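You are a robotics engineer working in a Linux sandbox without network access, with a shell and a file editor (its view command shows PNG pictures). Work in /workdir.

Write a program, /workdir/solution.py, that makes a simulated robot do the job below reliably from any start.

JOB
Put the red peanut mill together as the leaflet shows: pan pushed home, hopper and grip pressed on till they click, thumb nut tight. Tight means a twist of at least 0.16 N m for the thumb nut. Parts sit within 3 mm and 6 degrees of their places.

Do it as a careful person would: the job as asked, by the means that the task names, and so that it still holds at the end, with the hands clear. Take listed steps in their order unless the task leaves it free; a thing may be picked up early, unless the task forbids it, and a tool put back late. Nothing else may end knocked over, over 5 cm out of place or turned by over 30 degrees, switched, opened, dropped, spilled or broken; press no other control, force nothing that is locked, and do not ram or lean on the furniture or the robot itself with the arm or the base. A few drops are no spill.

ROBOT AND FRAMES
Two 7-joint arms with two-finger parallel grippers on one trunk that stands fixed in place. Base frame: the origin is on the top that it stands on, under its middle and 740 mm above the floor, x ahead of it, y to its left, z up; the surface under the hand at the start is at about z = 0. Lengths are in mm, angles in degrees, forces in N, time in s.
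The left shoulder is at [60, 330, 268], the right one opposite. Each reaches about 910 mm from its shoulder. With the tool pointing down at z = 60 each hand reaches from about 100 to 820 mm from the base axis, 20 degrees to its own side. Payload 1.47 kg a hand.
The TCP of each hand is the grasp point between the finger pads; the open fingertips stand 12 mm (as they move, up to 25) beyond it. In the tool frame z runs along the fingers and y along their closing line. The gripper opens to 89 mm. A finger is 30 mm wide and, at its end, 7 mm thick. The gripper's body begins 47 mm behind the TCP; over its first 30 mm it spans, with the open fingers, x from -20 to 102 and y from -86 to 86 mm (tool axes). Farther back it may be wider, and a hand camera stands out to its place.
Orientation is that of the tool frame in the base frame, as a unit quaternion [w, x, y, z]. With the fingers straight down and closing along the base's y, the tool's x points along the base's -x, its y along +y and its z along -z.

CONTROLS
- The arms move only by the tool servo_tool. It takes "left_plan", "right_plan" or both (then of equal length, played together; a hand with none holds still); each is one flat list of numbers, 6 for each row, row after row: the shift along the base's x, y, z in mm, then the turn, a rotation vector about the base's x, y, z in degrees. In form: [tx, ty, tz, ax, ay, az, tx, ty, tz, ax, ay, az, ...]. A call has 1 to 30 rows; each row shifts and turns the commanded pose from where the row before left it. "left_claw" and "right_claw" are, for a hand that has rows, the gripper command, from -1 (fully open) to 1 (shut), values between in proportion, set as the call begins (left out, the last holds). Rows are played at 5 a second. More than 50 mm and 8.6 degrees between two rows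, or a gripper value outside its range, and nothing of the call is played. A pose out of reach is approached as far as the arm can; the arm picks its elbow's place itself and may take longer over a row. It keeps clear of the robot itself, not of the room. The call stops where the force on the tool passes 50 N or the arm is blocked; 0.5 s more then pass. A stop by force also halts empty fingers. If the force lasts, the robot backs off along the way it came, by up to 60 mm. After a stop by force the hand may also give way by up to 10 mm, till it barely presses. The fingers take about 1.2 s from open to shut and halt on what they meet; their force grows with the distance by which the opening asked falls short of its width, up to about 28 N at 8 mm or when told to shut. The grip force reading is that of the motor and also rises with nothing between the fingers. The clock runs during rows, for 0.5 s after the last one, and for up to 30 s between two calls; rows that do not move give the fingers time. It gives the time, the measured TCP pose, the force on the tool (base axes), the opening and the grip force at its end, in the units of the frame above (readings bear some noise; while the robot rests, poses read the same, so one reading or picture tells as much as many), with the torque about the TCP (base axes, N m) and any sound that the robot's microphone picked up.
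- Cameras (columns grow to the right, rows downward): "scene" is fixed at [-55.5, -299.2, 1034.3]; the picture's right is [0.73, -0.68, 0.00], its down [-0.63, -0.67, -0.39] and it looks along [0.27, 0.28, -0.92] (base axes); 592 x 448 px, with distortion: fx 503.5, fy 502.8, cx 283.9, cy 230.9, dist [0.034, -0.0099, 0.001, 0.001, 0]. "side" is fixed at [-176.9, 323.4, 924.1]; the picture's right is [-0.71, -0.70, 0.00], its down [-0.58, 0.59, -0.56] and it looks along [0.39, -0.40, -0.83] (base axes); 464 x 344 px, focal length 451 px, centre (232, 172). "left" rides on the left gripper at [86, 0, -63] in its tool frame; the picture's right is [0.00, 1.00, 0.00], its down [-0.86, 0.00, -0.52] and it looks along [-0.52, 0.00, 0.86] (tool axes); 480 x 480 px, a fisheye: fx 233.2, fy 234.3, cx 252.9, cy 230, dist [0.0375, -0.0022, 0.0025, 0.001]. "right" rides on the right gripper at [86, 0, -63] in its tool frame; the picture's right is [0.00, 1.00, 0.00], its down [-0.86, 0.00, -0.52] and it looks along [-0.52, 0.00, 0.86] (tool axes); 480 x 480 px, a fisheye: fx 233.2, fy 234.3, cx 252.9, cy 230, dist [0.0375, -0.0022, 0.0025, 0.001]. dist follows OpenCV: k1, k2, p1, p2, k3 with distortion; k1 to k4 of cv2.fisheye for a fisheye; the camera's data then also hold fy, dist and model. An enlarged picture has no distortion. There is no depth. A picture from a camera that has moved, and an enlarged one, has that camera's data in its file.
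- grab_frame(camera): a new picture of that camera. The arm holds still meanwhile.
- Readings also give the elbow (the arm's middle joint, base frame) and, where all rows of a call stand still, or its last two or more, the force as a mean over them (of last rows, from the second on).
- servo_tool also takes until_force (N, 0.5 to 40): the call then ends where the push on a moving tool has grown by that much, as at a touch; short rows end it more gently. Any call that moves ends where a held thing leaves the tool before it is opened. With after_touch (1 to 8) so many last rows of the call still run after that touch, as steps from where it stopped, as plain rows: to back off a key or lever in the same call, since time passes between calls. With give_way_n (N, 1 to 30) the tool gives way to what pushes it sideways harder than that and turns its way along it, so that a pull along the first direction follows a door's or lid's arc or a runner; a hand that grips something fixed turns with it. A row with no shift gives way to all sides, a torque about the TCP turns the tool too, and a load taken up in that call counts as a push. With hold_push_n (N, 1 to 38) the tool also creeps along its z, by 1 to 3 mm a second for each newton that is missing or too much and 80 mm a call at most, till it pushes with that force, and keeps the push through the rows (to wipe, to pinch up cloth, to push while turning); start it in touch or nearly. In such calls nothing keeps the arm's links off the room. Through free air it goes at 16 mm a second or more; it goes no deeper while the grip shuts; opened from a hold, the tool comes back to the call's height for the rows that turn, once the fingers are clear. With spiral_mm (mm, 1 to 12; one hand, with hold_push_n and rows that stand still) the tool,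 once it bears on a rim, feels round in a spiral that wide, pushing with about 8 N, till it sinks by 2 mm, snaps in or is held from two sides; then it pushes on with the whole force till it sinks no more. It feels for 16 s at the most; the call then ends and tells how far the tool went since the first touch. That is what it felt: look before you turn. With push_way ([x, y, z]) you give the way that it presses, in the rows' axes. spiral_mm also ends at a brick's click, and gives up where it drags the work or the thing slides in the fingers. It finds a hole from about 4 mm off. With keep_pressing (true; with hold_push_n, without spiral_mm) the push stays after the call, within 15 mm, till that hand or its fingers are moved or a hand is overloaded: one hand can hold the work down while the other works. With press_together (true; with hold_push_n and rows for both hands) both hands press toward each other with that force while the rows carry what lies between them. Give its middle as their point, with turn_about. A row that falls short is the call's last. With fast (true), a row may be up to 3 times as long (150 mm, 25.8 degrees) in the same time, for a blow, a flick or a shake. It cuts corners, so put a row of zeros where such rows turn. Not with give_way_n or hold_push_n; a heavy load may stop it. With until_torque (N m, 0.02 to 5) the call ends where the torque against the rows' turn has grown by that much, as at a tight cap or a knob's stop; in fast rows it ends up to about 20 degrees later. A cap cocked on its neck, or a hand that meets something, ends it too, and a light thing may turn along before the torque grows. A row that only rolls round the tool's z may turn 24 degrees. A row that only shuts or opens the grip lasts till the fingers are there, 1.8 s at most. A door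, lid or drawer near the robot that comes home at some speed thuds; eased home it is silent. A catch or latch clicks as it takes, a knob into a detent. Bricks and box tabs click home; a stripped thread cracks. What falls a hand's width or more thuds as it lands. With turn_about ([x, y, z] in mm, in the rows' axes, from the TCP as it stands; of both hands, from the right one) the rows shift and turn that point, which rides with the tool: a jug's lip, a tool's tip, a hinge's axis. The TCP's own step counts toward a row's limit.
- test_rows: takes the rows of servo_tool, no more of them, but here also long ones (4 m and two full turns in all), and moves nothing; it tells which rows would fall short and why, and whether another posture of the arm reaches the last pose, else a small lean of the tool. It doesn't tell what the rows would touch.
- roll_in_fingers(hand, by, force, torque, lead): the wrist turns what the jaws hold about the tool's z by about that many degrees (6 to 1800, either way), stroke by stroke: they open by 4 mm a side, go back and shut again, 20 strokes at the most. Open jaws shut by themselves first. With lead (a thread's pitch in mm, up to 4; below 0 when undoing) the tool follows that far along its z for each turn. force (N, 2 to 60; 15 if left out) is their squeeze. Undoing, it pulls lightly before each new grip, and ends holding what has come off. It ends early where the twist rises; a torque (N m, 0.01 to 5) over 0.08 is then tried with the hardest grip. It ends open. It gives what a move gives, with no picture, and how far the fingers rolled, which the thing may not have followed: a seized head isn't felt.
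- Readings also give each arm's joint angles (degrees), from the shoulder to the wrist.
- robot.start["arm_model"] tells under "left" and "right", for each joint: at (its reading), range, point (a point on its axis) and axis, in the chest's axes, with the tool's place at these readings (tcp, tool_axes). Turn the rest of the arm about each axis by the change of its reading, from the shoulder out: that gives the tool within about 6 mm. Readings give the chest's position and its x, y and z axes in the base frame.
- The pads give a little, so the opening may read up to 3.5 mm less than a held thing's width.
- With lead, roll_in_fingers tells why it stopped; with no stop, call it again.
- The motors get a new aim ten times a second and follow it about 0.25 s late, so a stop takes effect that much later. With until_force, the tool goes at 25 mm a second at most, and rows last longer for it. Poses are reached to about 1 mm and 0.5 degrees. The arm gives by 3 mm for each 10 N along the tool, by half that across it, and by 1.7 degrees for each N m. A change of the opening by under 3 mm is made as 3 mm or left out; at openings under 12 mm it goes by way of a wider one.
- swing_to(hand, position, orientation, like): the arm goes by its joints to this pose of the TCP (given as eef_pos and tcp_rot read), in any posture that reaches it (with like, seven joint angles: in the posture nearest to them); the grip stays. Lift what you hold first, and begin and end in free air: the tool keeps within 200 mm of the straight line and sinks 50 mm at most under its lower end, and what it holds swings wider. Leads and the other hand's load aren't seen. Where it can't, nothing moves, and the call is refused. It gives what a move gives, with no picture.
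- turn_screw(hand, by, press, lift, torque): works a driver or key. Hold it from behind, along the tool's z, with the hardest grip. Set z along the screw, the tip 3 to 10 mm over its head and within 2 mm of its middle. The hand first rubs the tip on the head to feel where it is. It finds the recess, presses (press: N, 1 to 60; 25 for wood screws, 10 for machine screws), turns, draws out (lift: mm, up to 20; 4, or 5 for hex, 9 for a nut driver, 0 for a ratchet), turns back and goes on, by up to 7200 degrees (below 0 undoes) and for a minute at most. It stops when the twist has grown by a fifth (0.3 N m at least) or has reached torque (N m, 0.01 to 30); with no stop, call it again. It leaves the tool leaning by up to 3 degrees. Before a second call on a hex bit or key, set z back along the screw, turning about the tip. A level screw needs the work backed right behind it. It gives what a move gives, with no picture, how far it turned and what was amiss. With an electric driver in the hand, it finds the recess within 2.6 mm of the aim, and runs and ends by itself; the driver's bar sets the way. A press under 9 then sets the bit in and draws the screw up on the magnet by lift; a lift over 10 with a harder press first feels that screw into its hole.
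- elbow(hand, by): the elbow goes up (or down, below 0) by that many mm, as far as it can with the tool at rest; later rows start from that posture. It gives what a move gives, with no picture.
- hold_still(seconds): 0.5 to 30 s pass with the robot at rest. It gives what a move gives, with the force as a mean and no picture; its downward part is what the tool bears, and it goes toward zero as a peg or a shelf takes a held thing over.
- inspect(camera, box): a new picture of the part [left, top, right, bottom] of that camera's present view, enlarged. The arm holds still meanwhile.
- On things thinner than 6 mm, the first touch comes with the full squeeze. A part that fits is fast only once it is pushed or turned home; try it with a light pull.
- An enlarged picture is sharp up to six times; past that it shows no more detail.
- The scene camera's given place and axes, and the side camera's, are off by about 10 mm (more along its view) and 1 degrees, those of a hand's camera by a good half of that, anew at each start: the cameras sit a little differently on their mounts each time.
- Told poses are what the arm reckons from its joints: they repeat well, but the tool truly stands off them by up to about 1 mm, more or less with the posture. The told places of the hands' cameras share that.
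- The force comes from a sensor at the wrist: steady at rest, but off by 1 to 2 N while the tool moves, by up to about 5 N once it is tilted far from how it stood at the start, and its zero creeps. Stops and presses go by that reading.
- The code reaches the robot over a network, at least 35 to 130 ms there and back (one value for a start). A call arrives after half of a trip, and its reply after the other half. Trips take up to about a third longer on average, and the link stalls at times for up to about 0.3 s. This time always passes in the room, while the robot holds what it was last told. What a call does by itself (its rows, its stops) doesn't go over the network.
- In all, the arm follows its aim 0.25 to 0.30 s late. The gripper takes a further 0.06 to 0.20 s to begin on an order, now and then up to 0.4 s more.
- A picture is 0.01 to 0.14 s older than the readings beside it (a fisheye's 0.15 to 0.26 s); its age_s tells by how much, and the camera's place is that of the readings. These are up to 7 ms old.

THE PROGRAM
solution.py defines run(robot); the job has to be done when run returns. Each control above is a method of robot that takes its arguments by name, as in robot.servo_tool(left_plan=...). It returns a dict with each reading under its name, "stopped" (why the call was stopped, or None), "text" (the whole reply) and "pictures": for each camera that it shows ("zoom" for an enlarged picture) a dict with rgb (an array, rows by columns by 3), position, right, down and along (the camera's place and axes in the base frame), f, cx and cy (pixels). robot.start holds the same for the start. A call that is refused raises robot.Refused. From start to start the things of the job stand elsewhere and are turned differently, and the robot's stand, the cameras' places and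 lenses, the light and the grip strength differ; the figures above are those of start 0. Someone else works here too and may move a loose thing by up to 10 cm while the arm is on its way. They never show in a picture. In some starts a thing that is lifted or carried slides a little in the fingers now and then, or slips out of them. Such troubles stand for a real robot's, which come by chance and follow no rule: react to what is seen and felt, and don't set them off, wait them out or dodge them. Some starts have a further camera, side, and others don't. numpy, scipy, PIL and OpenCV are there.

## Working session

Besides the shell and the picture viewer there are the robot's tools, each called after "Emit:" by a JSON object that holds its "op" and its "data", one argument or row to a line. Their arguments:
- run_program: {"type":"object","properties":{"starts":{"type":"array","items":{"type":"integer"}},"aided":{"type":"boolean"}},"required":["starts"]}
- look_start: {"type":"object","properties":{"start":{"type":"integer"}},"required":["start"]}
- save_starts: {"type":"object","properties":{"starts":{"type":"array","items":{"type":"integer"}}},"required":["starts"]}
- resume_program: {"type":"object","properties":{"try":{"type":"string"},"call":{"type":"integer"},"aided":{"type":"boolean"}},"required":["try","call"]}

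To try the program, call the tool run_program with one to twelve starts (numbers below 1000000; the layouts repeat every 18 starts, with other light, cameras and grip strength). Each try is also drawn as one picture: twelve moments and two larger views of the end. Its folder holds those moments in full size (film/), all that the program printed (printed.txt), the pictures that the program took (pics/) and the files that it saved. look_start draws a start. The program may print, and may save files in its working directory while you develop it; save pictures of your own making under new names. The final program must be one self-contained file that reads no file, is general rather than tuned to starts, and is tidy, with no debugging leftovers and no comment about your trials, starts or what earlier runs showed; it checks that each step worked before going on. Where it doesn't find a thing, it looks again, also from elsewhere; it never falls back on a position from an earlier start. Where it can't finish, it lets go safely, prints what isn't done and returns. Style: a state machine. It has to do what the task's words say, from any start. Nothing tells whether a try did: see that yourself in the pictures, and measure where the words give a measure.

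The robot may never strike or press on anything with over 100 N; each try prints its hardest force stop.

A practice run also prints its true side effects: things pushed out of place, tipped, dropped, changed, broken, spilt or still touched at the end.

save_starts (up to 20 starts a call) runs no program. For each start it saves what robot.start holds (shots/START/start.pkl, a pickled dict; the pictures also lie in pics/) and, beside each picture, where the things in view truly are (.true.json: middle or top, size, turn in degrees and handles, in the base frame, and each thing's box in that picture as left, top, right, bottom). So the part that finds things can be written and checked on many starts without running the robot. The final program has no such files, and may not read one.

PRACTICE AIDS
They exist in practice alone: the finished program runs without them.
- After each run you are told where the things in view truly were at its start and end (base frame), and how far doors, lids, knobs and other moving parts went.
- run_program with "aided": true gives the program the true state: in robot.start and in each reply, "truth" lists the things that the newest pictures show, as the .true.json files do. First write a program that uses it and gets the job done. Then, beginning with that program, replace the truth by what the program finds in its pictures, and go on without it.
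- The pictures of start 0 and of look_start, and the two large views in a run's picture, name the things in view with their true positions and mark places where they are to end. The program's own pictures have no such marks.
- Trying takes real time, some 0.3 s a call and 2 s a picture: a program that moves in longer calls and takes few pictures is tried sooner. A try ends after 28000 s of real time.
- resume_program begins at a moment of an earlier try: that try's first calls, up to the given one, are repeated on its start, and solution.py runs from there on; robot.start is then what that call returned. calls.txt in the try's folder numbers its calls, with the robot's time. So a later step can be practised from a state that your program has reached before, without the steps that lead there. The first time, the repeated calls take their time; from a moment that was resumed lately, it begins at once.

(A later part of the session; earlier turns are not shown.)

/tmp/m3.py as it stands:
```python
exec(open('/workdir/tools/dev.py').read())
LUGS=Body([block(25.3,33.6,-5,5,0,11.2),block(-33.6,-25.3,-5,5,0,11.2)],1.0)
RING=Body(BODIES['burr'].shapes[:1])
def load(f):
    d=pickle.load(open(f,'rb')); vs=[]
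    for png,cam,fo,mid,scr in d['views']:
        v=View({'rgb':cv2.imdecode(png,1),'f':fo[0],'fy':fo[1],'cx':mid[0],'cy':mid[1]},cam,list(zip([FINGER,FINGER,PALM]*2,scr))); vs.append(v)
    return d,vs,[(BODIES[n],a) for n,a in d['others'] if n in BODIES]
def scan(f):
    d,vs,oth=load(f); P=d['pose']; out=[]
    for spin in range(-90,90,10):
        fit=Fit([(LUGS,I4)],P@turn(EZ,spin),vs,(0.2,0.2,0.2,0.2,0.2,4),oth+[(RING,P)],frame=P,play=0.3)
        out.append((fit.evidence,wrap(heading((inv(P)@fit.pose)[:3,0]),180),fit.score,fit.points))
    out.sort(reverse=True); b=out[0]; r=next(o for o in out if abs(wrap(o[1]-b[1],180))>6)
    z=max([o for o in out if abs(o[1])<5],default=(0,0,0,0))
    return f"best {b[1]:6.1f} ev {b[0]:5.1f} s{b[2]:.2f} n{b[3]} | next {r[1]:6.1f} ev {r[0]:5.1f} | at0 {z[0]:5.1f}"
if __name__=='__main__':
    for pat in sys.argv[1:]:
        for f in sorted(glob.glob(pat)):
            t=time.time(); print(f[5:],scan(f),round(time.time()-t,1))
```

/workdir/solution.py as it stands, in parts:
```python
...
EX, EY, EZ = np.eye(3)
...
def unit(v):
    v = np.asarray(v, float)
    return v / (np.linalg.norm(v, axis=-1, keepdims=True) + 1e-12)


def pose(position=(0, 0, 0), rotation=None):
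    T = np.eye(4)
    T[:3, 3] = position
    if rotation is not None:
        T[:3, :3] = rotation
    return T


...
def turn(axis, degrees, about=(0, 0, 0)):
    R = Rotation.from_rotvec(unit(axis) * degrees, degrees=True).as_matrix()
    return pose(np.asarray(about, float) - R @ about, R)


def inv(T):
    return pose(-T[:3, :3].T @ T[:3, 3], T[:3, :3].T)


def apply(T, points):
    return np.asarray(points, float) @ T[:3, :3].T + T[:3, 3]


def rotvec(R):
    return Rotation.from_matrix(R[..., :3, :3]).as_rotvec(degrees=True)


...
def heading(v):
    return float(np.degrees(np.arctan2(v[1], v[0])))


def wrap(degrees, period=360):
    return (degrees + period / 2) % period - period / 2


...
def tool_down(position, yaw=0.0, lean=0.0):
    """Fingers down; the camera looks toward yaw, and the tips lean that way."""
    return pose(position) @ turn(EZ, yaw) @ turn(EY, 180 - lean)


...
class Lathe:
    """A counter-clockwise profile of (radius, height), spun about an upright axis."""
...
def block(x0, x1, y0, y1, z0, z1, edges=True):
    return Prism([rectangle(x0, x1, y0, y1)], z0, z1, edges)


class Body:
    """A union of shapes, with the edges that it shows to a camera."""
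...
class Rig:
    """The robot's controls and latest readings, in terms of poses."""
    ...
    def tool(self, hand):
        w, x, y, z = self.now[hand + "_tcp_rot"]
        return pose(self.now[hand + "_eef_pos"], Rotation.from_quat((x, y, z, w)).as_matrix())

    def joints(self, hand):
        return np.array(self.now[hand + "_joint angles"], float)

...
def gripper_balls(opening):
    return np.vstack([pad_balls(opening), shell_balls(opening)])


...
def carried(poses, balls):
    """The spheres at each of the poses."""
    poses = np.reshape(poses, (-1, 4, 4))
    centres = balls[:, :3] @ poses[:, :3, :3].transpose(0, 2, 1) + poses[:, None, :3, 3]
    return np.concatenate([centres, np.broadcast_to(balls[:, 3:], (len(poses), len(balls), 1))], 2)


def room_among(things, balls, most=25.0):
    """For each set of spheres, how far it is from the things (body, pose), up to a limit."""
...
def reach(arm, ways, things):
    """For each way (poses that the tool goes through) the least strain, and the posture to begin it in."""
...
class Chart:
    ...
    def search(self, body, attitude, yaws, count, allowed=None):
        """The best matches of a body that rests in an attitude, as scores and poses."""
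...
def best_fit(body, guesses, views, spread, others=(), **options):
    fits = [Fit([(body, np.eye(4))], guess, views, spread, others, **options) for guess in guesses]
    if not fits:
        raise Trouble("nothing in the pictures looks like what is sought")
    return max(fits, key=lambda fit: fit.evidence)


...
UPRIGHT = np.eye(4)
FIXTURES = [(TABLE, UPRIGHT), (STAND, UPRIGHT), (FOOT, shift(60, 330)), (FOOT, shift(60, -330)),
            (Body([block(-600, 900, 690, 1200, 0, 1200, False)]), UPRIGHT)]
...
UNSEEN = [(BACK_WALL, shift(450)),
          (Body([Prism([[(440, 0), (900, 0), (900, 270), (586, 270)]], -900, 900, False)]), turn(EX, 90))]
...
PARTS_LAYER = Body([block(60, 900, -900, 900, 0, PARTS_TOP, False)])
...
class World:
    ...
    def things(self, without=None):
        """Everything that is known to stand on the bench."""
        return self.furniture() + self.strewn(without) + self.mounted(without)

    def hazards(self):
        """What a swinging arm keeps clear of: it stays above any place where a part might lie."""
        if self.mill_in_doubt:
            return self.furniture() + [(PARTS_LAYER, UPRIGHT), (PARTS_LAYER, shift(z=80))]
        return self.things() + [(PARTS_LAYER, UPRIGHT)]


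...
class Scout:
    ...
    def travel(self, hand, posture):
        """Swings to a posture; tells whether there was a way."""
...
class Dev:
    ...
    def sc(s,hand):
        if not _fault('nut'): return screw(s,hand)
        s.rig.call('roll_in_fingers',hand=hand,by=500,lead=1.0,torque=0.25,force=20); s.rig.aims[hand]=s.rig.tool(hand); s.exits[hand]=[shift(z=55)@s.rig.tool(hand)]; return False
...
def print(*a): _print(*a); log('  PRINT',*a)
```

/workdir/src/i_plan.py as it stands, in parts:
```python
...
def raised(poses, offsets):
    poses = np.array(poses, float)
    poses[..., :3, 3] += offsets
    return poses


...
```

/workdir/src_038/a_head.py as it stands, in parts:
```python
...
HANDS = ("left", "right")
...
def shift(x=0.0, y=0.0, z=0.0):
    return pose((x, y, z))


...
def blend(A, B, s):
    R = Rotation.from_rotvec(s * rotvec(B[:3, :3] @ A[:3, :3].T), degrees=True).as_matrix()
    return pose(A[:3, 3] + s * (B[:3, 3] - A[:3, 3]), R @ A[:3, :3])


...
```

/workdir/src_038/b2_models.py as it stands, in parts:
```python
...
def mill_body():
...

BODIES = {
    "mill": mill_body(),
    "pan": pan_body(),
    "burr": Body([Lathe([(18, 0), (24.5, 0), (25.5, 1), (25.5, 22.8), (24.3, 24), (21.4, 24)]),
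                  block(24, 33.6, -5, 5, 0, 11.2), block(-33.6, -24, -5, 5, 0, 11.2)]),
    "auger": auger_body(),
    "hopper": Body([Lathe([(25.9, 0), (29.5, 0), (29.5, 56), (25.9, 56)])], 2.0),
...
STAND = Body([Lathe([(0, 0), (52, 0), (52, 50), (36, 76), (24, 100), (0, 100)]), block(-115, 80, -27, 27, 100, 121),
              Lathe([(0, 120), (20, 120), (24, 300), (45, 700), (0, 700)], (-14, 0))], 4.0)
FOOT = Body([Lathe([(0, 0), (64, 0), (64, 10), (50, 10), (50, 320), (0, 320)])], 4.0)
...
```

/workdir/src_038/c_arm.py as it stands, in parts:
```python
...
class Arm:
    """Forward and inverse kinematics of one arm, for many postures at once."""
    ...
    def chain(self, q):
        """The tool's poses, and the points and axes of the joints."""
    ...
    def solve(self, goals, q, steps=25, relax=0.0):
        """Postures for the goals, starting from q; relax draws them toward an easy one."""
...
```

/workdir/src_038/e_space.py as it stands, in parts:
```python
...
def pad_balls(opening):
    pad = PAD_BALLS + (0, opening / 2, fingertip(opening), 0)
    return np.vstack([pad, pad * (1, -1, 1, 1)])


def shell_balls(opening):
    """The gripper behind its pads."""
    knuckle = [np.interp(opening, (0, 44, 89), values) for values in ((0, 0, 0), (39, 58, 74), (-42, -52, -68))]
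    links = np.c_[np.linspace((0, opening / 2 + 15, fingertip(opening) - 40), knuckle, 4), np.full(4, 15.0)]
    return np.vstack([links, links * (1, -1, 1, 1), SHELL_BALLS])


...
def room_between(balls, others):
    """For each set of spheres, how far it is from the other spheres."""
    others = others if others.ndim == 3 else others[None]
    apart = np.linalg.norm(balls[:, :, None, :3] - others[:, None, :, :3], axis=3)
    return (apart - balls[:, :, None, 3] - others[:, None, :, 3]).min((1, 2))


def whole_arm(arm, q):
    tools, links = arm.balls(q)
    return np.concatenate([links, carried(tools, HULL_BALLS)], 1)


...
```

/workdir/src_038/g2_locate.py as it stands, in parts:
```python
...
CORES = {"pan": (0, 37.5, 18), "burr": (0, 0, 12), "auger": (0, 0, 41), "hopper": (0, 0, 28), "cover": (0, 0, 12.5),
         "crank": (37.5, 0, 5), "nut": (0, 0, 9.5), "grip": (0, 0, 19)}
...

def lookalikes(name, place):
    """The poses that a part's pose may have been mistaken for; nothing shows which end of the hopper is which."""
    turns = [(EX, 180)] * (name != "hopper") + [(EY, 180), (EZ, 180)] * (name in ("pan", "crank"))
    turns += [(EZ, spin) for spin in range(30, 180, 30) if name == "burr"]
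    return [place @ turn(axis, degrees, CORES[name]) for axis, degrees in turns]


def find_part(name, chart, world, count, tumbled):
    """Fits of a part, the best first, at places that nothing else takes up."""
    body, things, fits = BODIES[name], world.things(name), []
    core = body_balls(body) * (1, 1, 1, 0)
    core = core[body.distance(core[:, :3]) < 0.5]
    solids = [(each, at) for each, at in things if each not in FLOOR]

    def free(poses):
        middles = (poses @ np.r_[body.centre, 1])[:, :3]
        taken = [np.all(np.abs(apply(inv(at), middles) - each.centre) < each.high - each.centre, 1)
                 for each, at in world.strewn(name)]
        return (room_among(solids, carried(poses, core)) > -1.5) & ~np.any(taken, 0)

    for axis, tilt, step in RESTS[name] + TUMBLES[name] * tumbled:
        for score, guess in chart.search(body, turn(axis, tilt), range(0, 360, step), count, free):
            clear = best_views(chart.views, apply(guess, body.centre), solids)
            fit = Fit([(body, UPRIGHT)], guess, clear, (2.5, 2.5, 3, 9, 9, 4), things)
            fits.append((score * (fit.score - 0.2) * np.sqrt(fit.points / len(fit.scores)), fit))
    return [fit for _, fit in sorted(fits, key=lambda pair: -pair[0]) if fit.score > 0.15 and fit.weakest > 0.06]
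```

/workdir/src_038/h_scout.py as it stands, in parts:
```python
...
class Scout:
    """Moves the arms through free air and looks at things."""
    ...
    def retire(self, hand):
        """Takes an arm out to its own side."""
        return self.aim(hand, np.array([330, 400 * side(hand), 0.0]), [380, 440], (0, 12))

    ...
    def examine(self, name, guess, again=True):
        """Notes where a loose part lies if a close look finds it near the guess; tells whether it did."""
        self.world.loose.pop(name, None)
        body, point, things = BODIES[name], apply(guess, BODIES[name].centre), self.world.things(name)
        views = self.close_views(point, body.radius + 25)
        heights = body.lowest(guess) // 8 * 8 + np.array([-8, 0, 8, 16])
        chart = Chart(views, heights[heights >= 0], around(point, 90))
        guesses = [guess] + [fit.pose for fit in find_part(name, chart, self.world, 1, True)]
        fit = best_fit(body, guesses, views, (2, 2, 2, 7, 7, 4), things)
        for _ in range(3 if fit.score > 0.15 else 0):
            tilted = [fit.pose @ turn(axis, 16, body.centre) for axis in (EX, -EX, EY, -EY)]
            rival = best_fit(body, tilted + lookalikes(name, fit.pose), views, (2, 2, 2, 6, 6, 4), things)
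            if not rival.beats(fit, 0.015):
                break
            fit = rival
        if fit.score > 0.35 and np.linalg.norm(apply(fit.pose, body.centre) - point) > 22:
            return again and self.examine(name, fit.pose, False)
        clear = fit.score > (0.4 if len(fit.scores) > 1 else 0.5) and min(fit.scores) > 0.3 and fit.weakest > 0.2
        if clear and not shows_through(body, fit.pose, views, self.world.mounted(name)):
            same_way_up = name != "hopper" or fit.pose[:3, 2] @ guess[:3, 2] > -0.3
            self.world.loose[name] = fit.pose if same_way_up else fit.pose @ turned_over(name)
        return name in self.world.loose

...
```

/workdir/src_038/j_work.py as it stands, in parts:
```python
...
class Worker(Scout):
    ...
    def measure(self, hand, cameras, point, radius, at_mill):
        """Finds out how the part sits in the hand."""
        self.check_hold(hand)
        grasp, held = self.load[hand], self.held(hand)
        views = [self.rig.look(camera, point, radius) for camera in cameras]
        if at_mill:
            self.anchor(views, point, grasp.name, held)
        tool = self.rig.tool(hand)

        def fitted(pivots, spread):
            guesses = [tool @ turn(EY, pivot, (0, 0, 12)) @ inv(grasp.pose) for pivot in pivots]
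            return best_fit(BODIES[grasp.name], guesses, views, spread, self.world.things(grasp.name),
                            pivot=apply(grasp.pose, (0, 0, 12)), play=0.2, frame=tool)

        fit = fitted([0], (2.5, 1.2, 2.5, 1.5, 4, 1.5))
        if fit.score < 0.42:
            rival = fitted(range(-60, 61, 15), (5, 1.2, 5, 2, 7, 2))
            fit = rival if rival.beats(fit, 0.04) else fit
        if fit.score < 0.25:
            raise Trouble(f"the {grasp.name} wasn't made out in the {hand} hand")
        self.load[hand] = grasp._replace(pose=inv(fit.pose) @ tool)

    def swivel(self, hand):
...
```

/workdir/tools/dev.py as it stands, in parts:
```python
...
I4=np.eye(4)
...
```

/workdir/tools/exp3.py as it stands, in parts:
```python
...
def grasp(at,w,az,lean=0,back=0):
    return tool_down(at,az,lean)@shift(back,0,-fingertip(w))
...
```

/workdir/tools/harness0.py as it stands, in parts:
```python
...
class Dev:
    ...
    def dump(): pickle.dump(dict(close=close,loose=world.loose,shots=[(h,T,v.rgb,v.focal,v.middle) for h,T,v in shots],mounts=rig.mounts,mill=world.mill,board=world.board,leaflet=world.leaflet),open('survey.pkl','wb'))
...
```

```bash
cd /workdir; python3 - <<'E'
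p='src/b2_models.py'; s=open(p).read()
s=s.replace('''BODIES = {
    "mill": mill_body(),''','''RING = Body([Lathe([(18, 0), (24.5, 0), (25.5, 1), (25.5, 22.8), (24.3, 24), (21.4, 24)])])
LUGS = Body([block(25.3, 33.6, -5, 5, 0, 11.2), block(-33.6, -25.3, -5, 5, 0, 11.2)], 1.0)

BODIES = {
    "mill": mill_body(),''')
s=s.replace('''    "burr": Body([Lathe([(18, 0), (24.5, 0), (25.5, 1), (25.5, 22.8), (24.3, 24), (21.4, 24)]),
                  block(24, 33.6, -5, 5, 0, 11.2), block(-33.6, -24, -5, 5, 0, 11.2)]),
''','''    "burr": Body(RING.shapes + [block(24, 33.6, -5, 5, 0, 11.2), block(-33.6, -24, -5, 5, 0, 11.2)]),
''')
open(p,'w').write(s)
p='src/g2_locate.py'; s=open(p).read()
old=s[s.index('def lookalikes'):s.index('def find_part')]
new='''def by_lugs(place, views, things):
    """The burr's pose, turned about its axis to where the views show its lugs if that is plainly elsewhere."""
    fit = best_fit(LUGS, [place @ turn(EZ, spin) for spin in range(-90, 90, 10)], views, (0.2, 0.2, 0.2, 0.2, 0.2, 4),
                   things + [(RING, place)], frame=place, play=0.3)
    spin = wrap(heading((inv(place) @ fit.pose)[:3, 0]), 180)
    return place @ turn(EZ, spin) if fit.evidence > 12 and abs(spin) > 4 else place


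def lookalikes(name, place, views, things):
    """The poses that a part's pose may have been mistaken for; nothing shows which end of the hopper is which."""
    turns = [(EX, 180)] * (name != "hopper") + [(EY, 180), (EZ, 180)] * (name in ("pan", "crank"))
    poses = [place @ turn(axis, degrees, CORES[name]) for axis, degrees in turns]
    return [by_lugs(each, views, things) for each in poses + [place]] if name == "burr" else poses


'''
s=s.replace(old,new); open(p,'w').write(s)
p='src/h_scout.py'; s=open(p).read()
old="            rival = best_fit(body, tilted + lookalikes(name, fit.pose), views, (2, 2, 2, 6, 6, 4), things)\n"
new="""            alike = lookalikes(name, fit.pose, views, things)
            rival = best_fit(body, tilted + alike, views, (2, 2, 2, 6, 6, 4), things)
"""
assert old in s; open(p,'w').write(s.replace(old,new))
p='src/j_work.py'; s=open(p).read()
old="""        self.load[hand] = grasp._replace(pose=inv(fit.pose) @ tool)
"""
new="""        place = by_lugs(fit.pose, views, things) if grasp.name == "burr" else fit.pose
        self.load[hand] = grasp._replace(pose=inv(place) @ tool)
"""
assert old in s; s=s.replace(old,new)
s=s.replace("""        tool = self.rig.tool(hand)

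        def fitted(pivots, spread):""","""        tool, things = self.rig.tool(hand), self.world.things(grasp.name)

        def fitted(pivots, spread):""")
s=s.replace("""            return best_fit(BODIES[grasp.name], guesses, views, spread, self.world.things(grasp.name),
                            pivot=apply(grasp.pose, (0, 0, 12)), play=0.2, frame=tool)""","""            return best_fit(BODIES[grasp.name], guesses, views, spread, things, pivot=apply(grasp.pose, (0, 0, 12)),
                            play=0.2, frame=tool)""")
open(p,'w').write(s)
E
(python3 /tmp/m3.py 'runs/03[3-7]_start*/*burr_[em]*.pkl' 'runs/038_start7[6-9]/*burr_[em]*.pkl' 'runs/038_start8*/*burr_[em]*.pkl' > /tmp/lugs.txt 2>&1 &)
cat > /tmp/probe.py <<'E'
def run(robot):
    rig=Rig(robot); out=[]
    def rows_to(A,B,n):
        r=np.r_[B[:3,3]-A[:3,3],rotvec(B@inv(A))]/n; return [r]*n
    T=rig.tool('left'); print(rig.joints('left'),rig.joints('right'))
    w=World(); sc=Scout(rig,w); sc.retire('left'); sc.retire('right'); print(rig.joints('left'),rig.joints('right'))
    A=rig.tool('right')
    for yaw,lean in ((-30,-60),(-45,-60),(-30,0)):
        G=tool_down((83,229,32),yaw,lean); d=turn(EZ,yaw)[:3,0]
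        S=pose(G[:3,3]+d*130+EZ*100,G[:3,:3]); S2=pose(G[:3,3]+d*130,G[:3,:3])
        rows=rows_to(A,S,3)+rows_to(S,S2,1)+rows_to(S2,G,26)
        r=robot.test_rows(right_plan=np.ravel(rows).tolist()); print(yaw,lean,r['text']); print({k:v for k,v in r.items() if k!='text'})
E
cat src/*.py /tmp/probe.py > solution.py
```

```text
(no output)
```

Emit:
{"op": "run_program", "data": {
  "starts": [77]
}}

```text
start 77: the program ran to its end; ended at 7 s after 7 calls; force stops 0; side effects: none; picture: runs/039_start77/film.png
truly, at the start (base frame, mm): peanut mill middle [290.0, -34.0, 90.0], turned -90.0 degrees; catch pan middle [278.0, 94.0, 26.0], turned -5.0 degrees; ring burr middle [185.0, -161.0, 17.0], turned -105.0 degrees; auger middle [209.0, -246.0, 54.0], turned 98.0 degrees; hopper cover middle [145.0, 120.0, 9.0], turned -49.0 degrees; crank middle [370.0, -189.0, 26.0], turned 47.0 degrees; hopper middle [420.0, 89.0, 36.0], turned -115.0 degrees; thumb nut middle [477.0, -188.0, 16.0], turned 6.0 degrees; crank grip middle [270.0, -276.0, 22.0], turned 11.0 degrees; mill leaflet middle [609.0, -13.0, 133.0], turned -91.0 degrees; mill board middle [340.0, -34.0, 12.0], turned -90.0 degrees
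truly, at the end (base frame, mm): peanut mill middle [290.0, -34.0, 90.0], turned -90.0 degrees; catch pan middle [278.0, 94.0, 26.0], turned -5.0 degrees; ring burr middle [185.0, -161.0, 17.0], turned -105.0 degrees; auger middle [209.0, -246.0, 54.0], turned 98.0 degrees; hopper cover middle [145.0, 120.0, 9.0], turned -49.0 degrees; crank middle [370.0, -189.0, 26.0], turned 47.0 degrees; hopper middle [420.0, 89.0, 36.0], turned -115.0 degrees; thumb nut middle [477.0, -188.0, 16.0], turned 6.0 degrees; crank grip middle [270.0, -276.0, 22.0], turned 11.0 degrees
[  51.8   -8.2  -22.1  115.6   -3.3   72.1 -149. ] [  72.7  -45.   -42.   128.8  -28.3   88.1 -138.8]
[  -6.4  -26.8  -22.1  128.4    1.9   85.1 -126. ] [  -6.7  -26.7  -22.   128.4    2.1   85.2 -126.2]
-30 -60 right hand would fall short: row 27, 28, 29, 30 (row 27: the arm would meet the robot's body; short by 6.0 mm and 0.0 degrees; no clear posture reaches the last pose from here; it does with the tool turned by [20.0, 13.0, -18.0] degrees about the base axes)
{'stopped': None, 'right hand would fall short': "row 27, 28, 29, 30 (row 27: the arm would meet the robot's body; short by 6.0 mm and 0.0 degrees; no clear posture reaches the last pose from here; it does with the tool turned by [20.0, 13.0, -18.0] degrees about the base axes)", 'pictures': {}}
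-45 -60 right hand would fall short: row 30 (row 30: the arm would meet the robot's body; short by 7.0 mm and 0.0 degrees; no clear posture reaches the last pose from here; it does with the tool turned by [11.0, 4.0, -9.0] degrees about the base axes)
{'stopped': None, 'right hand would fall short': "row 30 (row 30: the arm would meet the robot's body; short by 7.0 mm and 0.0 degrees; no clear posture reaches the last pose from here; it does with the tool turned by [11.0, 4.0, -9.0] degrees about the base axes)", 'pictures': {}}
-30 0 right hand would fall short: row 17, 18, 19, 20, 21, 22, 23, 24, 25, 26, 27, 28, 29, 30 (row 17: the arm would meet the other arm; short by 5.0 mm and 0.0 degrees; no clear posture reaches the last pose from here)
{'stopped': None, 'right hand would fall short': 'row 17, 18, 19, 20, 21, 22, 23, 24, 25, 26, 27, 28, 29, 30 (row 17: the arm would meet the other arm; short by 5.0 mm and 0.0 degrees; no clear posture reaches the last pose from here)', 'pictures': {}}
```

```bash
cd /workdir; cat > /tmp/probe.py <<'E'
import pickle,re
def run(robot):
    rig=Rig(robot); out=[]
    def rows_to(A,B,n):
        r=np.r_[B[:3,3]-A[:3,3],rotvec(B@inv(A))]/n; return [r]*n
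    w=World(); sc=Scout(rig,w); sc.retire('left')
    arm=rig.arms['right']
    for target,way in (((60,330),(-0.5,0.86)),((0,0),(-1,0.0)),((60,-330),(-0.7,-0.7))):
      for yaw in range(-180,180,30):
        for lean in (-75,-60,-30,0,30,60):
            d=np.r_[unit(way),0]
            S=tool_down(np.r_[target,200]-d*(250 if target[1]>=0 else 290),yaw,lean)
            if S[:3,2]@d<-0.3: continue
            c,q=reach(arm,S[None,None],FIXTURES)
            if not c[0]<8: continue
            if not sc.travel('right',q[0]): continue
            A=rig.tool('right')
            for z in (40,160,260):
                S2=pose((*S[:2,3],z),S[:3,:3]); G=pose(S2[:3,3]+d*232,S[:3,:3])
                r=robot.test_rows(right_plan=np.ravel(rows_to(A,S2,1)+rows_to(S2,G,29)).tolist())
                m=re.search(r'\(row (\d+): ([^;]*);',r['text'])
                out.append(dict(target=target,yaw=yaw,lean=lean,z=z,S=S2,d=d,row=m and int(m[1]),why=m and m[2],q=rig.joints('right'),left=rig.joints('left'),text=r['text']))
      pickle.dump((out,{k:v for k,v in robot.start.items() if k!='pictures'}),open('probe.pkl','wb'))
    print(len(out))
E
sed -i 's/w=World(); sc/w=World(); w.hazards=lambda:FIXTURES+UNSEEN[:1]+[(PARTS_LAYER,UPRIGHT)]; sc/' /tmp/probe.py; cat src/*.py /tmp/probe.py > solution.py
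```

```text
(no output)
```

Emit:
{"op": "run_program", "data": {
  "starts": [77],
  "aided": true
}}

```text
start 77: the program crashed; ended at 173 s after 294 calls; force stops 0; side effects: pm body is still touched; picture: runs/040_start77/film.png
truly, at the start (base frame, mm): peanut mill middle [290.0, -34.0, 90.0], turned -90.0 degrees; catch pan middle [278.0, 94.0, 26.0], turned -5.0 degrees; ring burr middle [185.0, -161.0, 17.0], turned -105.0 degrees; auger middle [209.0, -246.0, 54.0], turned 98.0 degrees; hopper cover middle [145.0, 120.0, 9.0], turned -49.0 degrees; crank middle [370.0, -189.0, 26.0], turned 47.0 degrees; hopper middle [420.0, 89.0, 36.0], turned -115.0 degrees; thumb nut middle [477.0, -188.0, 16.0], turned 6.0 degrees; crank grip middle [270.0, -276.0, 22.0], turned 11.0 degrees; mill leaflet middle [609.0, -13.0, 133.0], turned -91.0 degrees; mill board middle [340.0, -34.0, 12.0], turned -90.0 degrees
truly, at the end (base frame, mm): peanut mill middle [311.0, -51.0, 90.0], turned -72.0 degrees; catch pan middle [278.0, 94.0, 26.0], turned -5.0 degrees; ring burr middle [185.0, -161.0, 17.0], turned -105.0 degrees; auger middle [209.0, -246.0, 54.0], turned 98.0 degrees; hopper cover middle [145.0, 120.0, 9.0], turned -49.0 degrees; crank middle [370.0, -188.0, 26.0], turned 47.0 degrees; hopper middle [420.0, 89.0, 36.0], turned -115.0 degrees; thumb nut middle [477.0, -188.0, 16.0], turned 6.0 degrees; crank grip middle [272.0, -282.0, 22.0], turned -63.0 degrees; mill board middle [340.0, -34.0, 12.0], turned -90.0 degrees; mill leaflet middle [609.0, -13.0, 133.0], turned -91.0 degrees
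Traceback (most recent call last):
  File "solution.py", line 2383, in run
    if not sc.travel('right',q[0]): continue
           ~~~~~~~~~^^^^^^^^^^^^^^
  File "solution.py", line 1275, in travel
    taken = len(list(itertools.takewhile(lambda stop: self.rig.swing(hand, stop), route)))
                ~~~~^^^^^^^^^^^^^^^^^^^^^^^^^^^^^^^^^^^^^^^^^^^^^^^^^^^^^^^^^^^^^^^^^^^^^
  File "solution.py", line 1275, in <lambda>
    taken = len(list(itertools.takewhile(lambda stop: self.rig.swing(hand, stop), route)))
                                                      ~~~~~~~~~~~~~~^^^^^^^^^^^^
  File "solution.py", line 762, in swing
    raise Trouble(f"the {hand} arm's swing was cut short: {reply['stopped']}")
<run_path>.Trouble: the right arm's swing was cut short: None
```

```bash
cd /workdir; python3 - <<'E'
s=open('/tmp/probe.py').read()
s=s.replace("w.hazards=lambda:FIXTURES+UNSEEN[:1]+[(PARTS_LAYER,UPRIGHT)];","w.mill,w.board,w.leaflet,w.loose=pickle.load(open('/workdir/shots/5/world.pkl','rb')); w.mill_in_doubt=False;")
s=s.replace("np.r_[target,200]","np.r_[target,250]").replace("reach(arm,S[None,None],FIXTURES)","reach(arm,S[None,None],w.hazards())")
s=s.replace("            if not sc.travel('right',q[0]): continue","            if room_among(w.hazards(),carried(S,gripper_balls(89)))[0]<15 or not sc.travel('right',q[0]): continue")
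open('/tmp/probe.py','w').write(s)
E
cat src/*.py /tmp/probe.py > solution.py
```

```text
(no output)
```

Emit:
{"op": "run_program", "data": {
  "starts": [77],
  "aided": true
}}

```text
start 77: the program ran to its end; ended at 327 s after 606 calls; force stops 0; side effects: none; picture: runs/041_start77/film.png
truly, at the start (base frame, mm): peanut mill middle [290.0, -34.0, 90.0], turned -90.0 degrees; catch pan middle [278.0, 94.0, 26.0], turned -5.0 degrees; ring burr middle [185.0, -161.0, 17.0], turned -105.0 degrees; auger middle [209.0, -246.0, 54.0], turned 98.0 degrees; hopper cover middle [145.0, 120.0, 9.0], turned -49.0 degrees; crank middle [370.0, -189.0, 26.0], turned 47.0 degrees; hopper middle [420.0, 89.0, 36.0], turned -115.0 degrees; thumb nut middle [477.0, -188.0, 16.0], turned 6.0 degrees; crank grip middle [270.0, -276.0, 22.0], turned 11.0 degrees; mill leaflet middle [609.0, -13.0, 133.0], turned -91.0 degrees; mill board middle [340.0, -34.0, 12.0], turned -90.0 degrees
truly, at the end (base frame, mm): peanut mill middle [290.0, -34.0, 90.0], turned -90.0 degrees; catch pan middle [278.0, 94.0, 26.0], turned -5.0 degrees; ring burr middle [185.0, -161.0, 17.0], turned -105.0 degrees; auger middle [209.0, -246.0, 54.0], turned 98.0 degrees; hopper cover middle [145.0, 120.0, 9.0], turned -49.0 degrees; crank middle [370.0, -189.0, 26.0], turned 47.0 degrees; hopper middle [420.0, 89.0, 36.0], turned -115.0 degrees; thumb nut middle [477.0, -188.0, 16.0], turned 6.0 degrees; crank grip middle [270.0, -276.0, 22.0], turned 11.0 degrees; mill board middle [340.0, -34.0, 12.0], turned -90.0 degrees; mill leaflet middle [609.0, -13.0, 133.0], turned -91.0 degrees
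429
```

```bash
cd /workdir; cat > /tmp/p2.py <<'E'
exec(open('/workdir/tools/dev.py').read())
out,st=pickle.load(open('runs/041_start77/probe.pkl','rb'))
chest = pose(st["chest position"], np.array(st["chest axes"]).T); arms={h:Arm(st['arm_model'][h],chest) for h in HANDS}
print(Counter((o['target'],o['why']) for o in out))
for o in out:
    if not o['row'] or o['row']<3 or 'meet' not in o['why']: continue
    S=o['S']; T=raised(S,o['d']*8*(o['row']-1.5)); arm=arms['right']
    q=o['q'][None]
    for s in np.linspace(0,1,8): q,ok=arm.solve(blend(arm.chain(o['q'])[0][0],S,s)[None],q,10)
    for s in np.linspace(0,1,12): q,ok=arm.solve(blend(S,T,s)[None],q,10)
    fx=[(STAND,I4)] if o['target']==(0,0) else [(FOOT,shift(*o['target']))]
    b=whole_arm(arm,q)
    pads=room_among(fx,carried(T,pad_balls(88.8)),200)[0]; sh=carried(T,shell_balls(88.8)); rs=np.array([room_among(fx,sh[:,i:i+1],200)[0] for i in range(sh.shape[1])]); i=rs.argmin()
    links=room_among(fx,b[:,3:11],200)[0]; left=room_between(b,whole_arm(arms['left'],o['left'])[0])[0]
    print(o['target'],o['yaw'],o['lean'],o['z'],o['why'][19:],f"pads {pads:.0f} shell {rs[i]:.0f} at {shell_balls(88.8)[i,:3].round().astype(int).tolist()} z{sh[0,i,2]:.0f} links {links:.0f} left {left:.0f} self {room_between(b[:,8:],b[:,:3])[0]:.0f}")
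E
python3 /tmp/p2.py > /tmp/p2.txt; wc -l /tmp/p2.txt; head -1 /tmp/p2.txt; grep "(60, 330)" /tmp/p2.txt | tail -n +2 | cut -c10- | awk 'NR%2==0' | head -50
```

```text
379 /tmp/p2.txt
Counter({((60, -330), "the arm would meet the robot's body"): 140, ((0, 0), "the arm would meet the robot's body"): 98, ((60, 330), 'the arm would meet the other arm'): 93, ((60, 330), "the arm would meet the robot's body"): 40, ((0, 0), None): 34, ((60, -330), 'joint 2, 4 at its end (1 is at the shoulder)'): 8, ((0, 0), 'the arm would meet the other arm'): 7, ((60, 330), 'the arm is stretched'): 5, ((0, 0), 'joint 4, 6 at its end (1 is at the shoulder)'): 2, ((60, -330), 'joint 4 at its end (1 is at the shoulder)'): 2})
 -180 0 160 the other arm pads 48 shell 30 at [0, -74, -68] z228 links 59 left 12 self 276
 -180 30 40 the robot's body pads 19 shell 13 at [0, -59, -28] z64 links 80 left 61 self 292
 -180 30 260 the other arm pads 33 shell 35 at [0, -59, -28] z284 links 133 left 12 self 302
 -180 60 160 the robot's body pads 9 shell 11 at [0, -59, -28] z174 links 125 left 18 self 310
 -150 -30 40 the robot's body pads 21 shell 11 at [0, -74, -68] z99 links 59 left 51 self 260
 -150 -30 260 the other arm pads 85 shell 57 at [0, -74, -68] z319 links 144 left 43 self 245
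 -150 0 160 the other arm pads 69 shell 37 at [0, -74, -68] z228 links 82 left 26 self 269
 -150 30 40 the robot's body pads 29 shell 11 at [0, -64, -41] z76 links 66 left 57 self 305
 -150 30 260 the other arm pads 53 shell 27 at [0, -74, -68] z319 links 121 left 13 self 316
 -150 60 260 the other arm pads 53 shell 36 at [0, -69, -55] z287 links 130 left 14 self 255
 -120 -75 160 the robot's body pads 43 shell 52 at [0, -59, -28] z167 links 181 left 58 self 184
 -120 -60 40 the robot's body pads 50 shell 57 at [0, -59, -28] z54 links 172 left 99 self 215
 -120 -60 260 the other arm pads 66 shell 72 at [0, -59, -28] z274 links 188 left 45 self 200
 -120 -30 160 the other arm pads 40 shell 42 at [0, -59, -28] z184 links 109 left 28 self 222
 -120 0 40 the other arm pads 40 shell 22 at [0, -74, -68] z108 links 46 left 31 self 271
 -120 0 260 the other arm pads 71 shell 53 at [0, -74, -68] z328 links 131 left 35 self 284
 -120 30 160 the other arm pads 74 shell 38 at [0, -74, -68] z219 links 62 left 28 self 311
 -90 -75 40 the robot's body pads 16 shell 30 at [0, -59, -28] z47 links 154 left 77 self 225
 -90 -75 260 the other arm pads 68 shell 93 at [0, -59, -28] z267 links 200 left 42 self 169
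 -90 -60 160 the other arm pads 22 shell 47 at [102, -5, -71] z284 links 159 left 30 self 180
 -90 -30 40 the robot's body pads 19 shell 2 at [102, -5, -71] z152 links 86 left 24 self 261
 -90 -30 260 the other arm pads 65 shell 63 at [102, -5, -71] z372 links 165 left 39 self 228
 -90 0 160 the other arm pads 74 shell 18 at [102, -5, -94] z254 links 67 left -4 self 274
 -60 -75 40 the robot's body pads 19 shell 42 at [0, -59, -28] z47 links 147 left 68 self 259
 -60 -75 260 the other arm pads 71 shell 100 at [0, -59, -28] z267 links 200 left 31 self 217
 -60 -60 160 the other arm pads 39 shell 43 at [102, -5, -71] z284 links 160 left 25 self 240
 -60 -30 40 the robot's body pads 38 shell -7 at [102, -5, -71] z152 links 92 left 21 self 262
 -60 -30 260 the other arm pads 68 shell 44 at [102, -5, -71] z372 links 152 left 29 self 260
 -60 0 160 the other arm pads 155 shell 50 at [102, -5, -94] z254 links 122 left 30 self 259
 -30 -75 40 the robot's body pads 21 shell 44 at [0, 59, -28] z47 links 169 left 89 self 284
 -30 -75 260 the other arm pads 23 shell 50 at [0, 59, -28] z267 links 177 left -6 self 275
 -30 -60 160 the other arm pads 19 shell 31 at [102, 5, -71] z284 links 144 left 14 self 276
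 -30 -30 40 the robot's body pads 19 shell 2 at [102, 5, -71] z152 links 86 left 24 self 275
 -30 -30 260 the other arm pads 35 shell 43 at [92, 5, -71] z367 links 138 left 8 self 282
 -30 0 160 the other arm pads 121 shell 61 at [102, 5, -94] z254 links 114 left 40 self 261
 0 -75 40 the robot's body pads 16 shell 24 at [0, 59, -28] z47 links 155 left 89 self 317
 0 -75 260 the other arm pads 28 shell 38 at [0, 59, -28] z267 links 168 left 6 self 310
 0 -60 160 the robot's body pads 9 shell 11 at [0, 59, -28] z174 links 125 left 13 self 310
 0 -30 40 the robot's body pads 19 shell 13 at [0, 59, -28] z64 links 80 left 44 self 292
 0 -30 260 the other arm pads 33 shell 35 at [0, 59, -28] z284 links 133 left 12 self 302
 0 0 160 the other arm pads 56 shell 37 at [0, 74, -68] z228 links 67 left 20 self 274
 30 -60 40 the robot's body pads 29 shell 14 at [0, 64, -41] z61 links 110 left 74 self 305
 30 -30 40 the robot's body pads 29 shell 11 at [0, 64, -41] z76 links 66 left 57 self 305
 30 -30 260 the other arm pads 53 shell 27 at [0, 74, -68] z319 links 121 left 13 self 309
 30 0 160 the other arm pads 69 shell 37 at [0, 74, -68] z228 links 82 left 26 self 269
 30 30 40 the robot's body pads 21 shell 11 at [0, 74, -68] z99 links 59 left 51 self 260
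 30 30 260 the other arm pads 85 shell 57 at [0, 74, -68] z319 links 144 left 43 self 245
 60 -30 160 the other arm pads 66 shell 30 at [0, 74, -68] z219 links 55 left 21 self 289
 60 0 40 the other arm pads 40 shell 22 at [0, 74, -68] z108 links 46 left 31 self 271
 60 0 260 the other arm pads 71 shell 53 at [0, 74, -68] z328 links 131 left 35 self 284
```

```bash
cd /workdir; grep "(60, -330)" /tmp/p2.txt | tail -n +2 | cut -c11- | sed "s/the robot's body//" | awk 'NR%4==0' | head -36; echo; grep "^(0, 0)" /tmp/p2.txt | cut -c7- | sed "s/the robot's body//"| awk 'NR%4==0' | head -26; echo; for f in runs/02[5-9]_start*/log.txt runs/03[0-8]_start*/log.txt; do grep -q "##" $f || awk '/ seek /{s=1} /examine/{if(s)l=$0} / (pick|gauge) /{if(s&&l)print l; s=0;l=""}' $f | uniq; done | sed -E 's/ +examine [0-9]+ //; s/\[[^]]*\] w[0-9.]+ n[0-9]+//; s/yaw.*//' | sort | awk '{printf "%s | ", $0}' | tr -s ' '
```

```text
 -180 30 160  pads 19 shell 21 at [0, 59, -28] z184 links 69 left 419 self 9
 -180 60 260  pads 17 shell 25 at [0, 59, -28] z274 links 143 left 426 self -20
 -150 30 160  pads 19 shell 11 at [-44, 14, -91] z260 links 62 left 425 self -16
 -150 60 260  pads 19 shell 41 at [0, 59, -28] z274 links 145 left 410 self -23
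 -120 30 160  pads 13 shell 10 at [-44, -14, -102] z271 links 57 left 392 self -24
 -90 30 40  pads 19 shell 21 at [0, -59, -28] z64 links 32 left 321 self 37
 -90 60 160  pads 17 shell 25 at [0, -59, -28] z174 links 123 left 250 self 26
 -60 -75 260  pads 25 shell 11 at [0, -74, -68] z278 links 88 left 443 self -25
 -60 -30 40  pads 42 shell 11 at [0, -74, -68] z99 links 35 left 424 self 37
 -60 0 260  pads 18 shell -4 at [0, -74, -68] z328 links 87 left 376 self -34
 -60 60 40  pads 18 shell 13 at [0, -59, -28] z54 links 106 left 268 self 101
 -30 -75 160  pads 19 shell 11 at [0, -59, -28] z167 links 123 left 454 self 26
 -30 -60 260  pads 19 shell 11 at [0, -59, -28] z274 links 121 left 443 self -14
 -30 0 160  pads 20 shell 8 at [0, -74, -68] z228 links 35 left 413 self -24
 -30 30 260  pads 19 shell -9 at [0, -74, -68] z319 links 79 left 335 self -33
 0 -75 40  pads 22 shell 41 at [0, -59, -28] z47 links 133 left 460 self 97
 0 -60 160  pads 17 shell 25 at [0, -59, -28] z174 links 123 left 431 self 18
 0 -30 260  pads 19 shell 21 at [0, -59, -28] z284 links 119 left 418 self -14
 30 -75 160  pads 19 shell 37 at [0, -59, -28] z167 links 145 left 416 self 19
 30 -60 260  pads 19 shell 35 at [0, -59, -28] z274 links 130 left 414 self -30
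 30 0 160  pads 80 shell 6 at [102, -5, -94] z254 links 35 left 406 self -29
 60 -75 260  pads 21 shell 44 at [0, 59, -28] z267 links 160 left 306 self -23
 60 -30 40  pads 33 shell 2 at [102, 5, -71] z152 links 33 left 364 self 26
 60 0 160  pads 87 shell 12 at [92, 5, -82] z242 links 35 left 407 self -22
 90 -75 260  pads 19 shell 34 at [0, 59, -28] z267 links 161 left 226 self -12
 90 -30 40  pads 19 shell 12 at [102, 5, -71] z152 links 32 left 320 self 37
 90 0 160  pads 19 shell -0 at [18, 32, -165] z325 links 35 left 417 self -26
 120 -75 260  pads 19 shell 14 at [0, 59, -28] z267 links 139 left 237 self -6
 120 -30 40  pads 19 shell 11 at [0, 59, -28] z64 links 31 left 302 self 37
 120 0 260  pads 18 shell -4 at [0, 74, -68] z328 links 87 left 412 self -34
 120 60 40  pads 49 shell 16 at [0, 74, -68] z74 links 77 left 475 self 73
 150 -60 160  pads 33 shell 11 at [0, 74, -68] z194 links 48 left 320 self 7
 150 -30 260  pads 19 shell -9 at [0, 74, -68] z319 links 79 left 335 self -33
 150 30 160  pads 18 shell 11 at [0, 59, -28] z184 links 45 left 443 self -12
 150 60 260  pads 19 shell 11 at [0, 64, -41] z281 links 121 left 443 self -14

 -180 60 40  pads 2 shell 6 at [-44, -14, -91] z123 links 81 left 223 self 208
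 -150 60 40  pads -2 shell 19 at [-17, -22, -54] z82 links 101 left 186 self 258
 -120 0 40  pads -3 shell -20 at [-14, -36, -86] z126 links 23 left 190 self 119
 -120 30 160  pads -3 shell 9 at [-14, -36, -86] z241 links 17 left 122 self 218
 -120 60 260  pads -10 shell 12 at [0, -59, -28] z274 links 33 left 63 self 200
 -90 -60 40  pads 1 shell -9 at [0, -59, -28] z54 links 72 left 250 self 37
 -90 -30 260  pads -20 shell -24 at [21, -45, -54] z317 links 11 left 183 self 86
 -90 30 40  pads 1 shell -22 at [-14, -36, -86] z121 links 22 left 86 self 238
 -90 60 160 the other arm pads 29 shell 39 at [0, -59, -28] z174 links 13 left 21 self 238
 -60 -75 260  pads 20 shell 19 at [0, -59, -28] z267 links 147 left 198 self 37
 -60 -30 40  pads -2 shell -9 at [21, -34, -65] z107 links 42 left 207 self 95
 -60 0 160  pads -3 shell -22 at [18, -32, -165] z325 links -21 left 146 self 152
 -60 30 260  pads -13 shell -28 at [-14, -36, -86] z341 links -58 left 103 self 203
 -30 0 40  pads -0 shell -20 at [16, -36, -86] z126 links -1 left 202 self 117
 0 -30 40  pads 6 shell -22 at [16, -12, -86] z122 links 46 left 210 self 152
 0 0 260  pads 31 shell -32 at [64, 0, -119] z379 links -17 left 163 self 163
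 30 0 40  pads -0 shell -20 at [16, -12, -86] z126 links -1 left 202 self 117
 60 30 260  pads -13 shell -28 at [-14, 36, -86] z341 links -8 left 203 self 104
 90 -60 40 the other arm pads 38 shell 20 at [21, 45, -54] z85 links -4 left 39 self 248
 90 -30 160  pads -3 shell -15 at [0, 59, -28] z184 links -21 left 90 self 183
 90 0 260  pads -20 shell -31 at [0, 32, -165] z425 links -26 left 178 self 140
 90 60 40  pads 1 shell -9 at [0, 59, -28] z54 links -5 left 245 self 37
 120 -30 260  pads -13 shell -28 at [16, 36, -114] z367 links -60 left 103 self 203
 120 30 40  pads -2 shell -7 at [-14, 36, -86] z121 links 42 left 250 self 95
 120 60 160  pads -9 shell 18 at [0, 59, -28] z174 links 94 left 181 self 37
 150 30 40  pads 4 shell -4 at [-17, 22, -54] z95 links 62 left 236 self 115

auger [ 96.3 -209.8 16. ] tilt 92 | auger [ 180.1 -354.4 15.4] tilt 92 | auger [ 180.3 -355. 15.7] tilt 91 | auger [ 209.4 -245.6 52.4] tilt 1 | auger [ 209.7 -245. 53.5] tilt 1 | auger [ 250. -303.9 53.1] tilt 1 | auger [ 251. -304.8 53.8] tilt 1 | auger [ 263. -176.1 52.9] tilt 0 | auger [ 435.3 -380.8 53.6] tilt 1 | auger [0.46, 0.53] n421 [ 125.9 -223.5 15.6] tilt 92 | auger [0.46, 0.54] n422 [ 125.7 -224. 15. ] tilt 92 | auger [0.47, 0.54] n422 [ 126. -223.7 15.3] tilt 92 | auger [0.47, 0.55] n421 [ 125.7 -223.6 14.9] tilt 92 | auger [0.47, 0.55] n422 [ 125.6 -223.5 15.1] tilt 92 | auger [0.47, 0.55] n422 [ 125.7 -223.7 15.1] tilt 92 | auger [0.47, 0.55] n424 [ 125.9 -223.8 15. ] tilt 92 | auger [0.48, 0.54] n420 [ 125.9 -223.7 15.3] tilt 92 | auger [0.5, 0.48] n460 [ 126.3 -223.6 15.5] tilt 92 | auger [0.51, 0.48] n463 [ 126. -223.5 15.4] tilt 92 | auger [0.52, 0.48] n463 [ 126.2 -223.4 15.9] tilt 92 | auger [0.52, 0.48] n463 [ 126.2 -223.5 15.5] tilt 92 | auger [0.52, 0.48] n463 [ 126.4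 -223.2 15.7] tilt 92 | auger [0.53, 0.48] n462 [ 126.2 -223.3 15.9] tilt 92 | auger [0.53, 0.48] n462 [ 126.2 -223.4 15.9] tilt 92 | auger [0.53, 0.49] n463 [ 126.1 -223.4 15.5] tilt 92 | burr [ 310.1 -200.8 20.4] tilt 0 | burr [ 373.7 -313.7 18.3] tilt 14 | burr [ 377.7 -207.7 20.6] tilt 0 | burr [182.2 323.6 13.2] tilt 0 | burr [0.68, 0.54] n944 [187.2 -98.3 18. ] tilt 12 | burr [0.7, 0.54] n937 [186.4 -98.7 18.2] tilt 12 | burr [0.75, 0.81] n924 [ 395.3 -455.6 12.8] tilt 0 | burr [0.75, 0.81] n926 [ 394.7 -457.1 12.9] tilt 0 | cover [ 74.8 234.1 10.9] tilt 0 | cover [ 74.9 234.2 10.7] tilt 0 | cover [ 74.9 234.4 10.8] tilt 0 | cover [ 75. 234.3 10.7] tilt 0 | cover [ 75.1 234.1 10.7] tilt 0 | cover [ 75.2 234. 10.8] tilt 0 | cover [ 75.2 234.1 10.9] tilt 0 | cover [ 75.2 234.2 10.6] tilt 0 | cover [ 75.4 234.4 10.9] tilt 0 | cover [154.9 171.3 9.8] tilt 1 | cover [257.8 239.9 18.2] tilt 0 | cover [343.8 380.3 10.7] tilt 0 | crank [ 253.8 -117. 21.7] tilt 0 | crank [ 299.8 -238.2 21.9] tilt 0 | crank [ 434.5 -131.7 25.1] tilt 5 | crank [0.54, 0.56] n715 [440.8 -44.8 30.5] tilt 10 | crank [0.56, 0.54] n714 [439.2 -43.3 30.6] tilt 10 | crank [0.78, 0.75] n720 [ 362.4 -203.2 21.2] tilt 0 | grip [ 356.2 -417.7 14.2] tilt 82 | nut [341.2 446.1 9.3] tilt 0 | nut [0.63, 0.73] n361 [205.1 353.6 13.4] tilt 47 | nut [0.64, 0.73] n364 [205.4 353.3 13.4] tilt 48 | nut [0.64, 0.75] n362 [204.7 353.7 13.5] tilt 47 | nut [0.64, 0.76] n363 [205.2 353.8 13.6] tilt 47 | nut [0.65, 0.74] n362 [205. 353.5 13.8] tilt 47 | nut [0.66, 0.74] n361 [205.1 353.4 13.8] tilt 47 | nut [0.67, 0.74] n361 [205.2 353.7 13.8] tilt 47 | pan [ 38.5 176.2 17. ] tilt 0 | pan [231.3 143.3 25.8] tilt 0 | pan [246.6 101.1 32.5] tilt 170 | pan [286. 265.1 25.4] tilt 0 | pan [0.54, 0.55] n1013 [117.5 164.5 18.1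] tilt 1 | 
```

```bash
cd /workdir; wc -l /tmp/lugs.txt; awk '{b=$3; if(b<0)b=-b; if(b>4) print}' /tmp/lugs.txt | cut -c1-130
```

```text
120 /tmp/lugs.txt
035_start48/0096_burr_examine.pkl best   10.1 ev  29.9 s0.52 n217 | next   18.5 ev  -4.5 | at0   0.0 0.9
038_start77/0089_burr_examine.pkl best   17.3 ev  20.7 s0.44 n218 | next   24.4 ev  -7.3 | at0 -10.2 1.1
038_start77/0186_burr_measure.pkl best   17.1 ev  16.0 s0.43 n179 | next   -0.1 ev  -5.0 | at0  -5.0 1.1
038_start77/0190_burr_measure.pkl best   17.1 ev  19.7 s0.46 n191 | next   34.2 ev  -3.5 | at0  -4.1 1.4
038_start77/0198_burr_measure.pkl best   16.9 ev  21.6 s0.48 n191 | next   34.2 ev  -1.1 | at0  -3.9 1.8
038_start77/0206_burr_measure.pkl best   17.1 ev  22.1 s0.48 n190 | next   34.3 ev  -1.4 | at0  -1.6 1.4
038_start77/0214_burr_measure.pkl best   17.1 ev  22.8 s0.49 n191 | next   34.3 ev  -1.7 | at0  -2.2 1.4
038_start77/0222_burr_measure.pkl best   17.1 ev  21.9 s0.48 n190 | next   34.3 ev  -1.6 | at0  -2.8 1.5
038_start77/0230_burr_measure.pkl best   17.0 ev  22.0 s0.48 n190 | next   34.5 ev  -1.7 | at0  -4.1 1.4
038_start77/0245_burr_measure.pkl best   17.4 ev  13.3 s0.40 n180 | next   84.3 ev  -5.8 | at0  -7.8 1.2
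038_start77/0261_burr_examine.pkl best   38.0 ev  -0.2 s0.24 n252 | next   -0.2 ev  -1.7 | at0  -1.7 1.5
```

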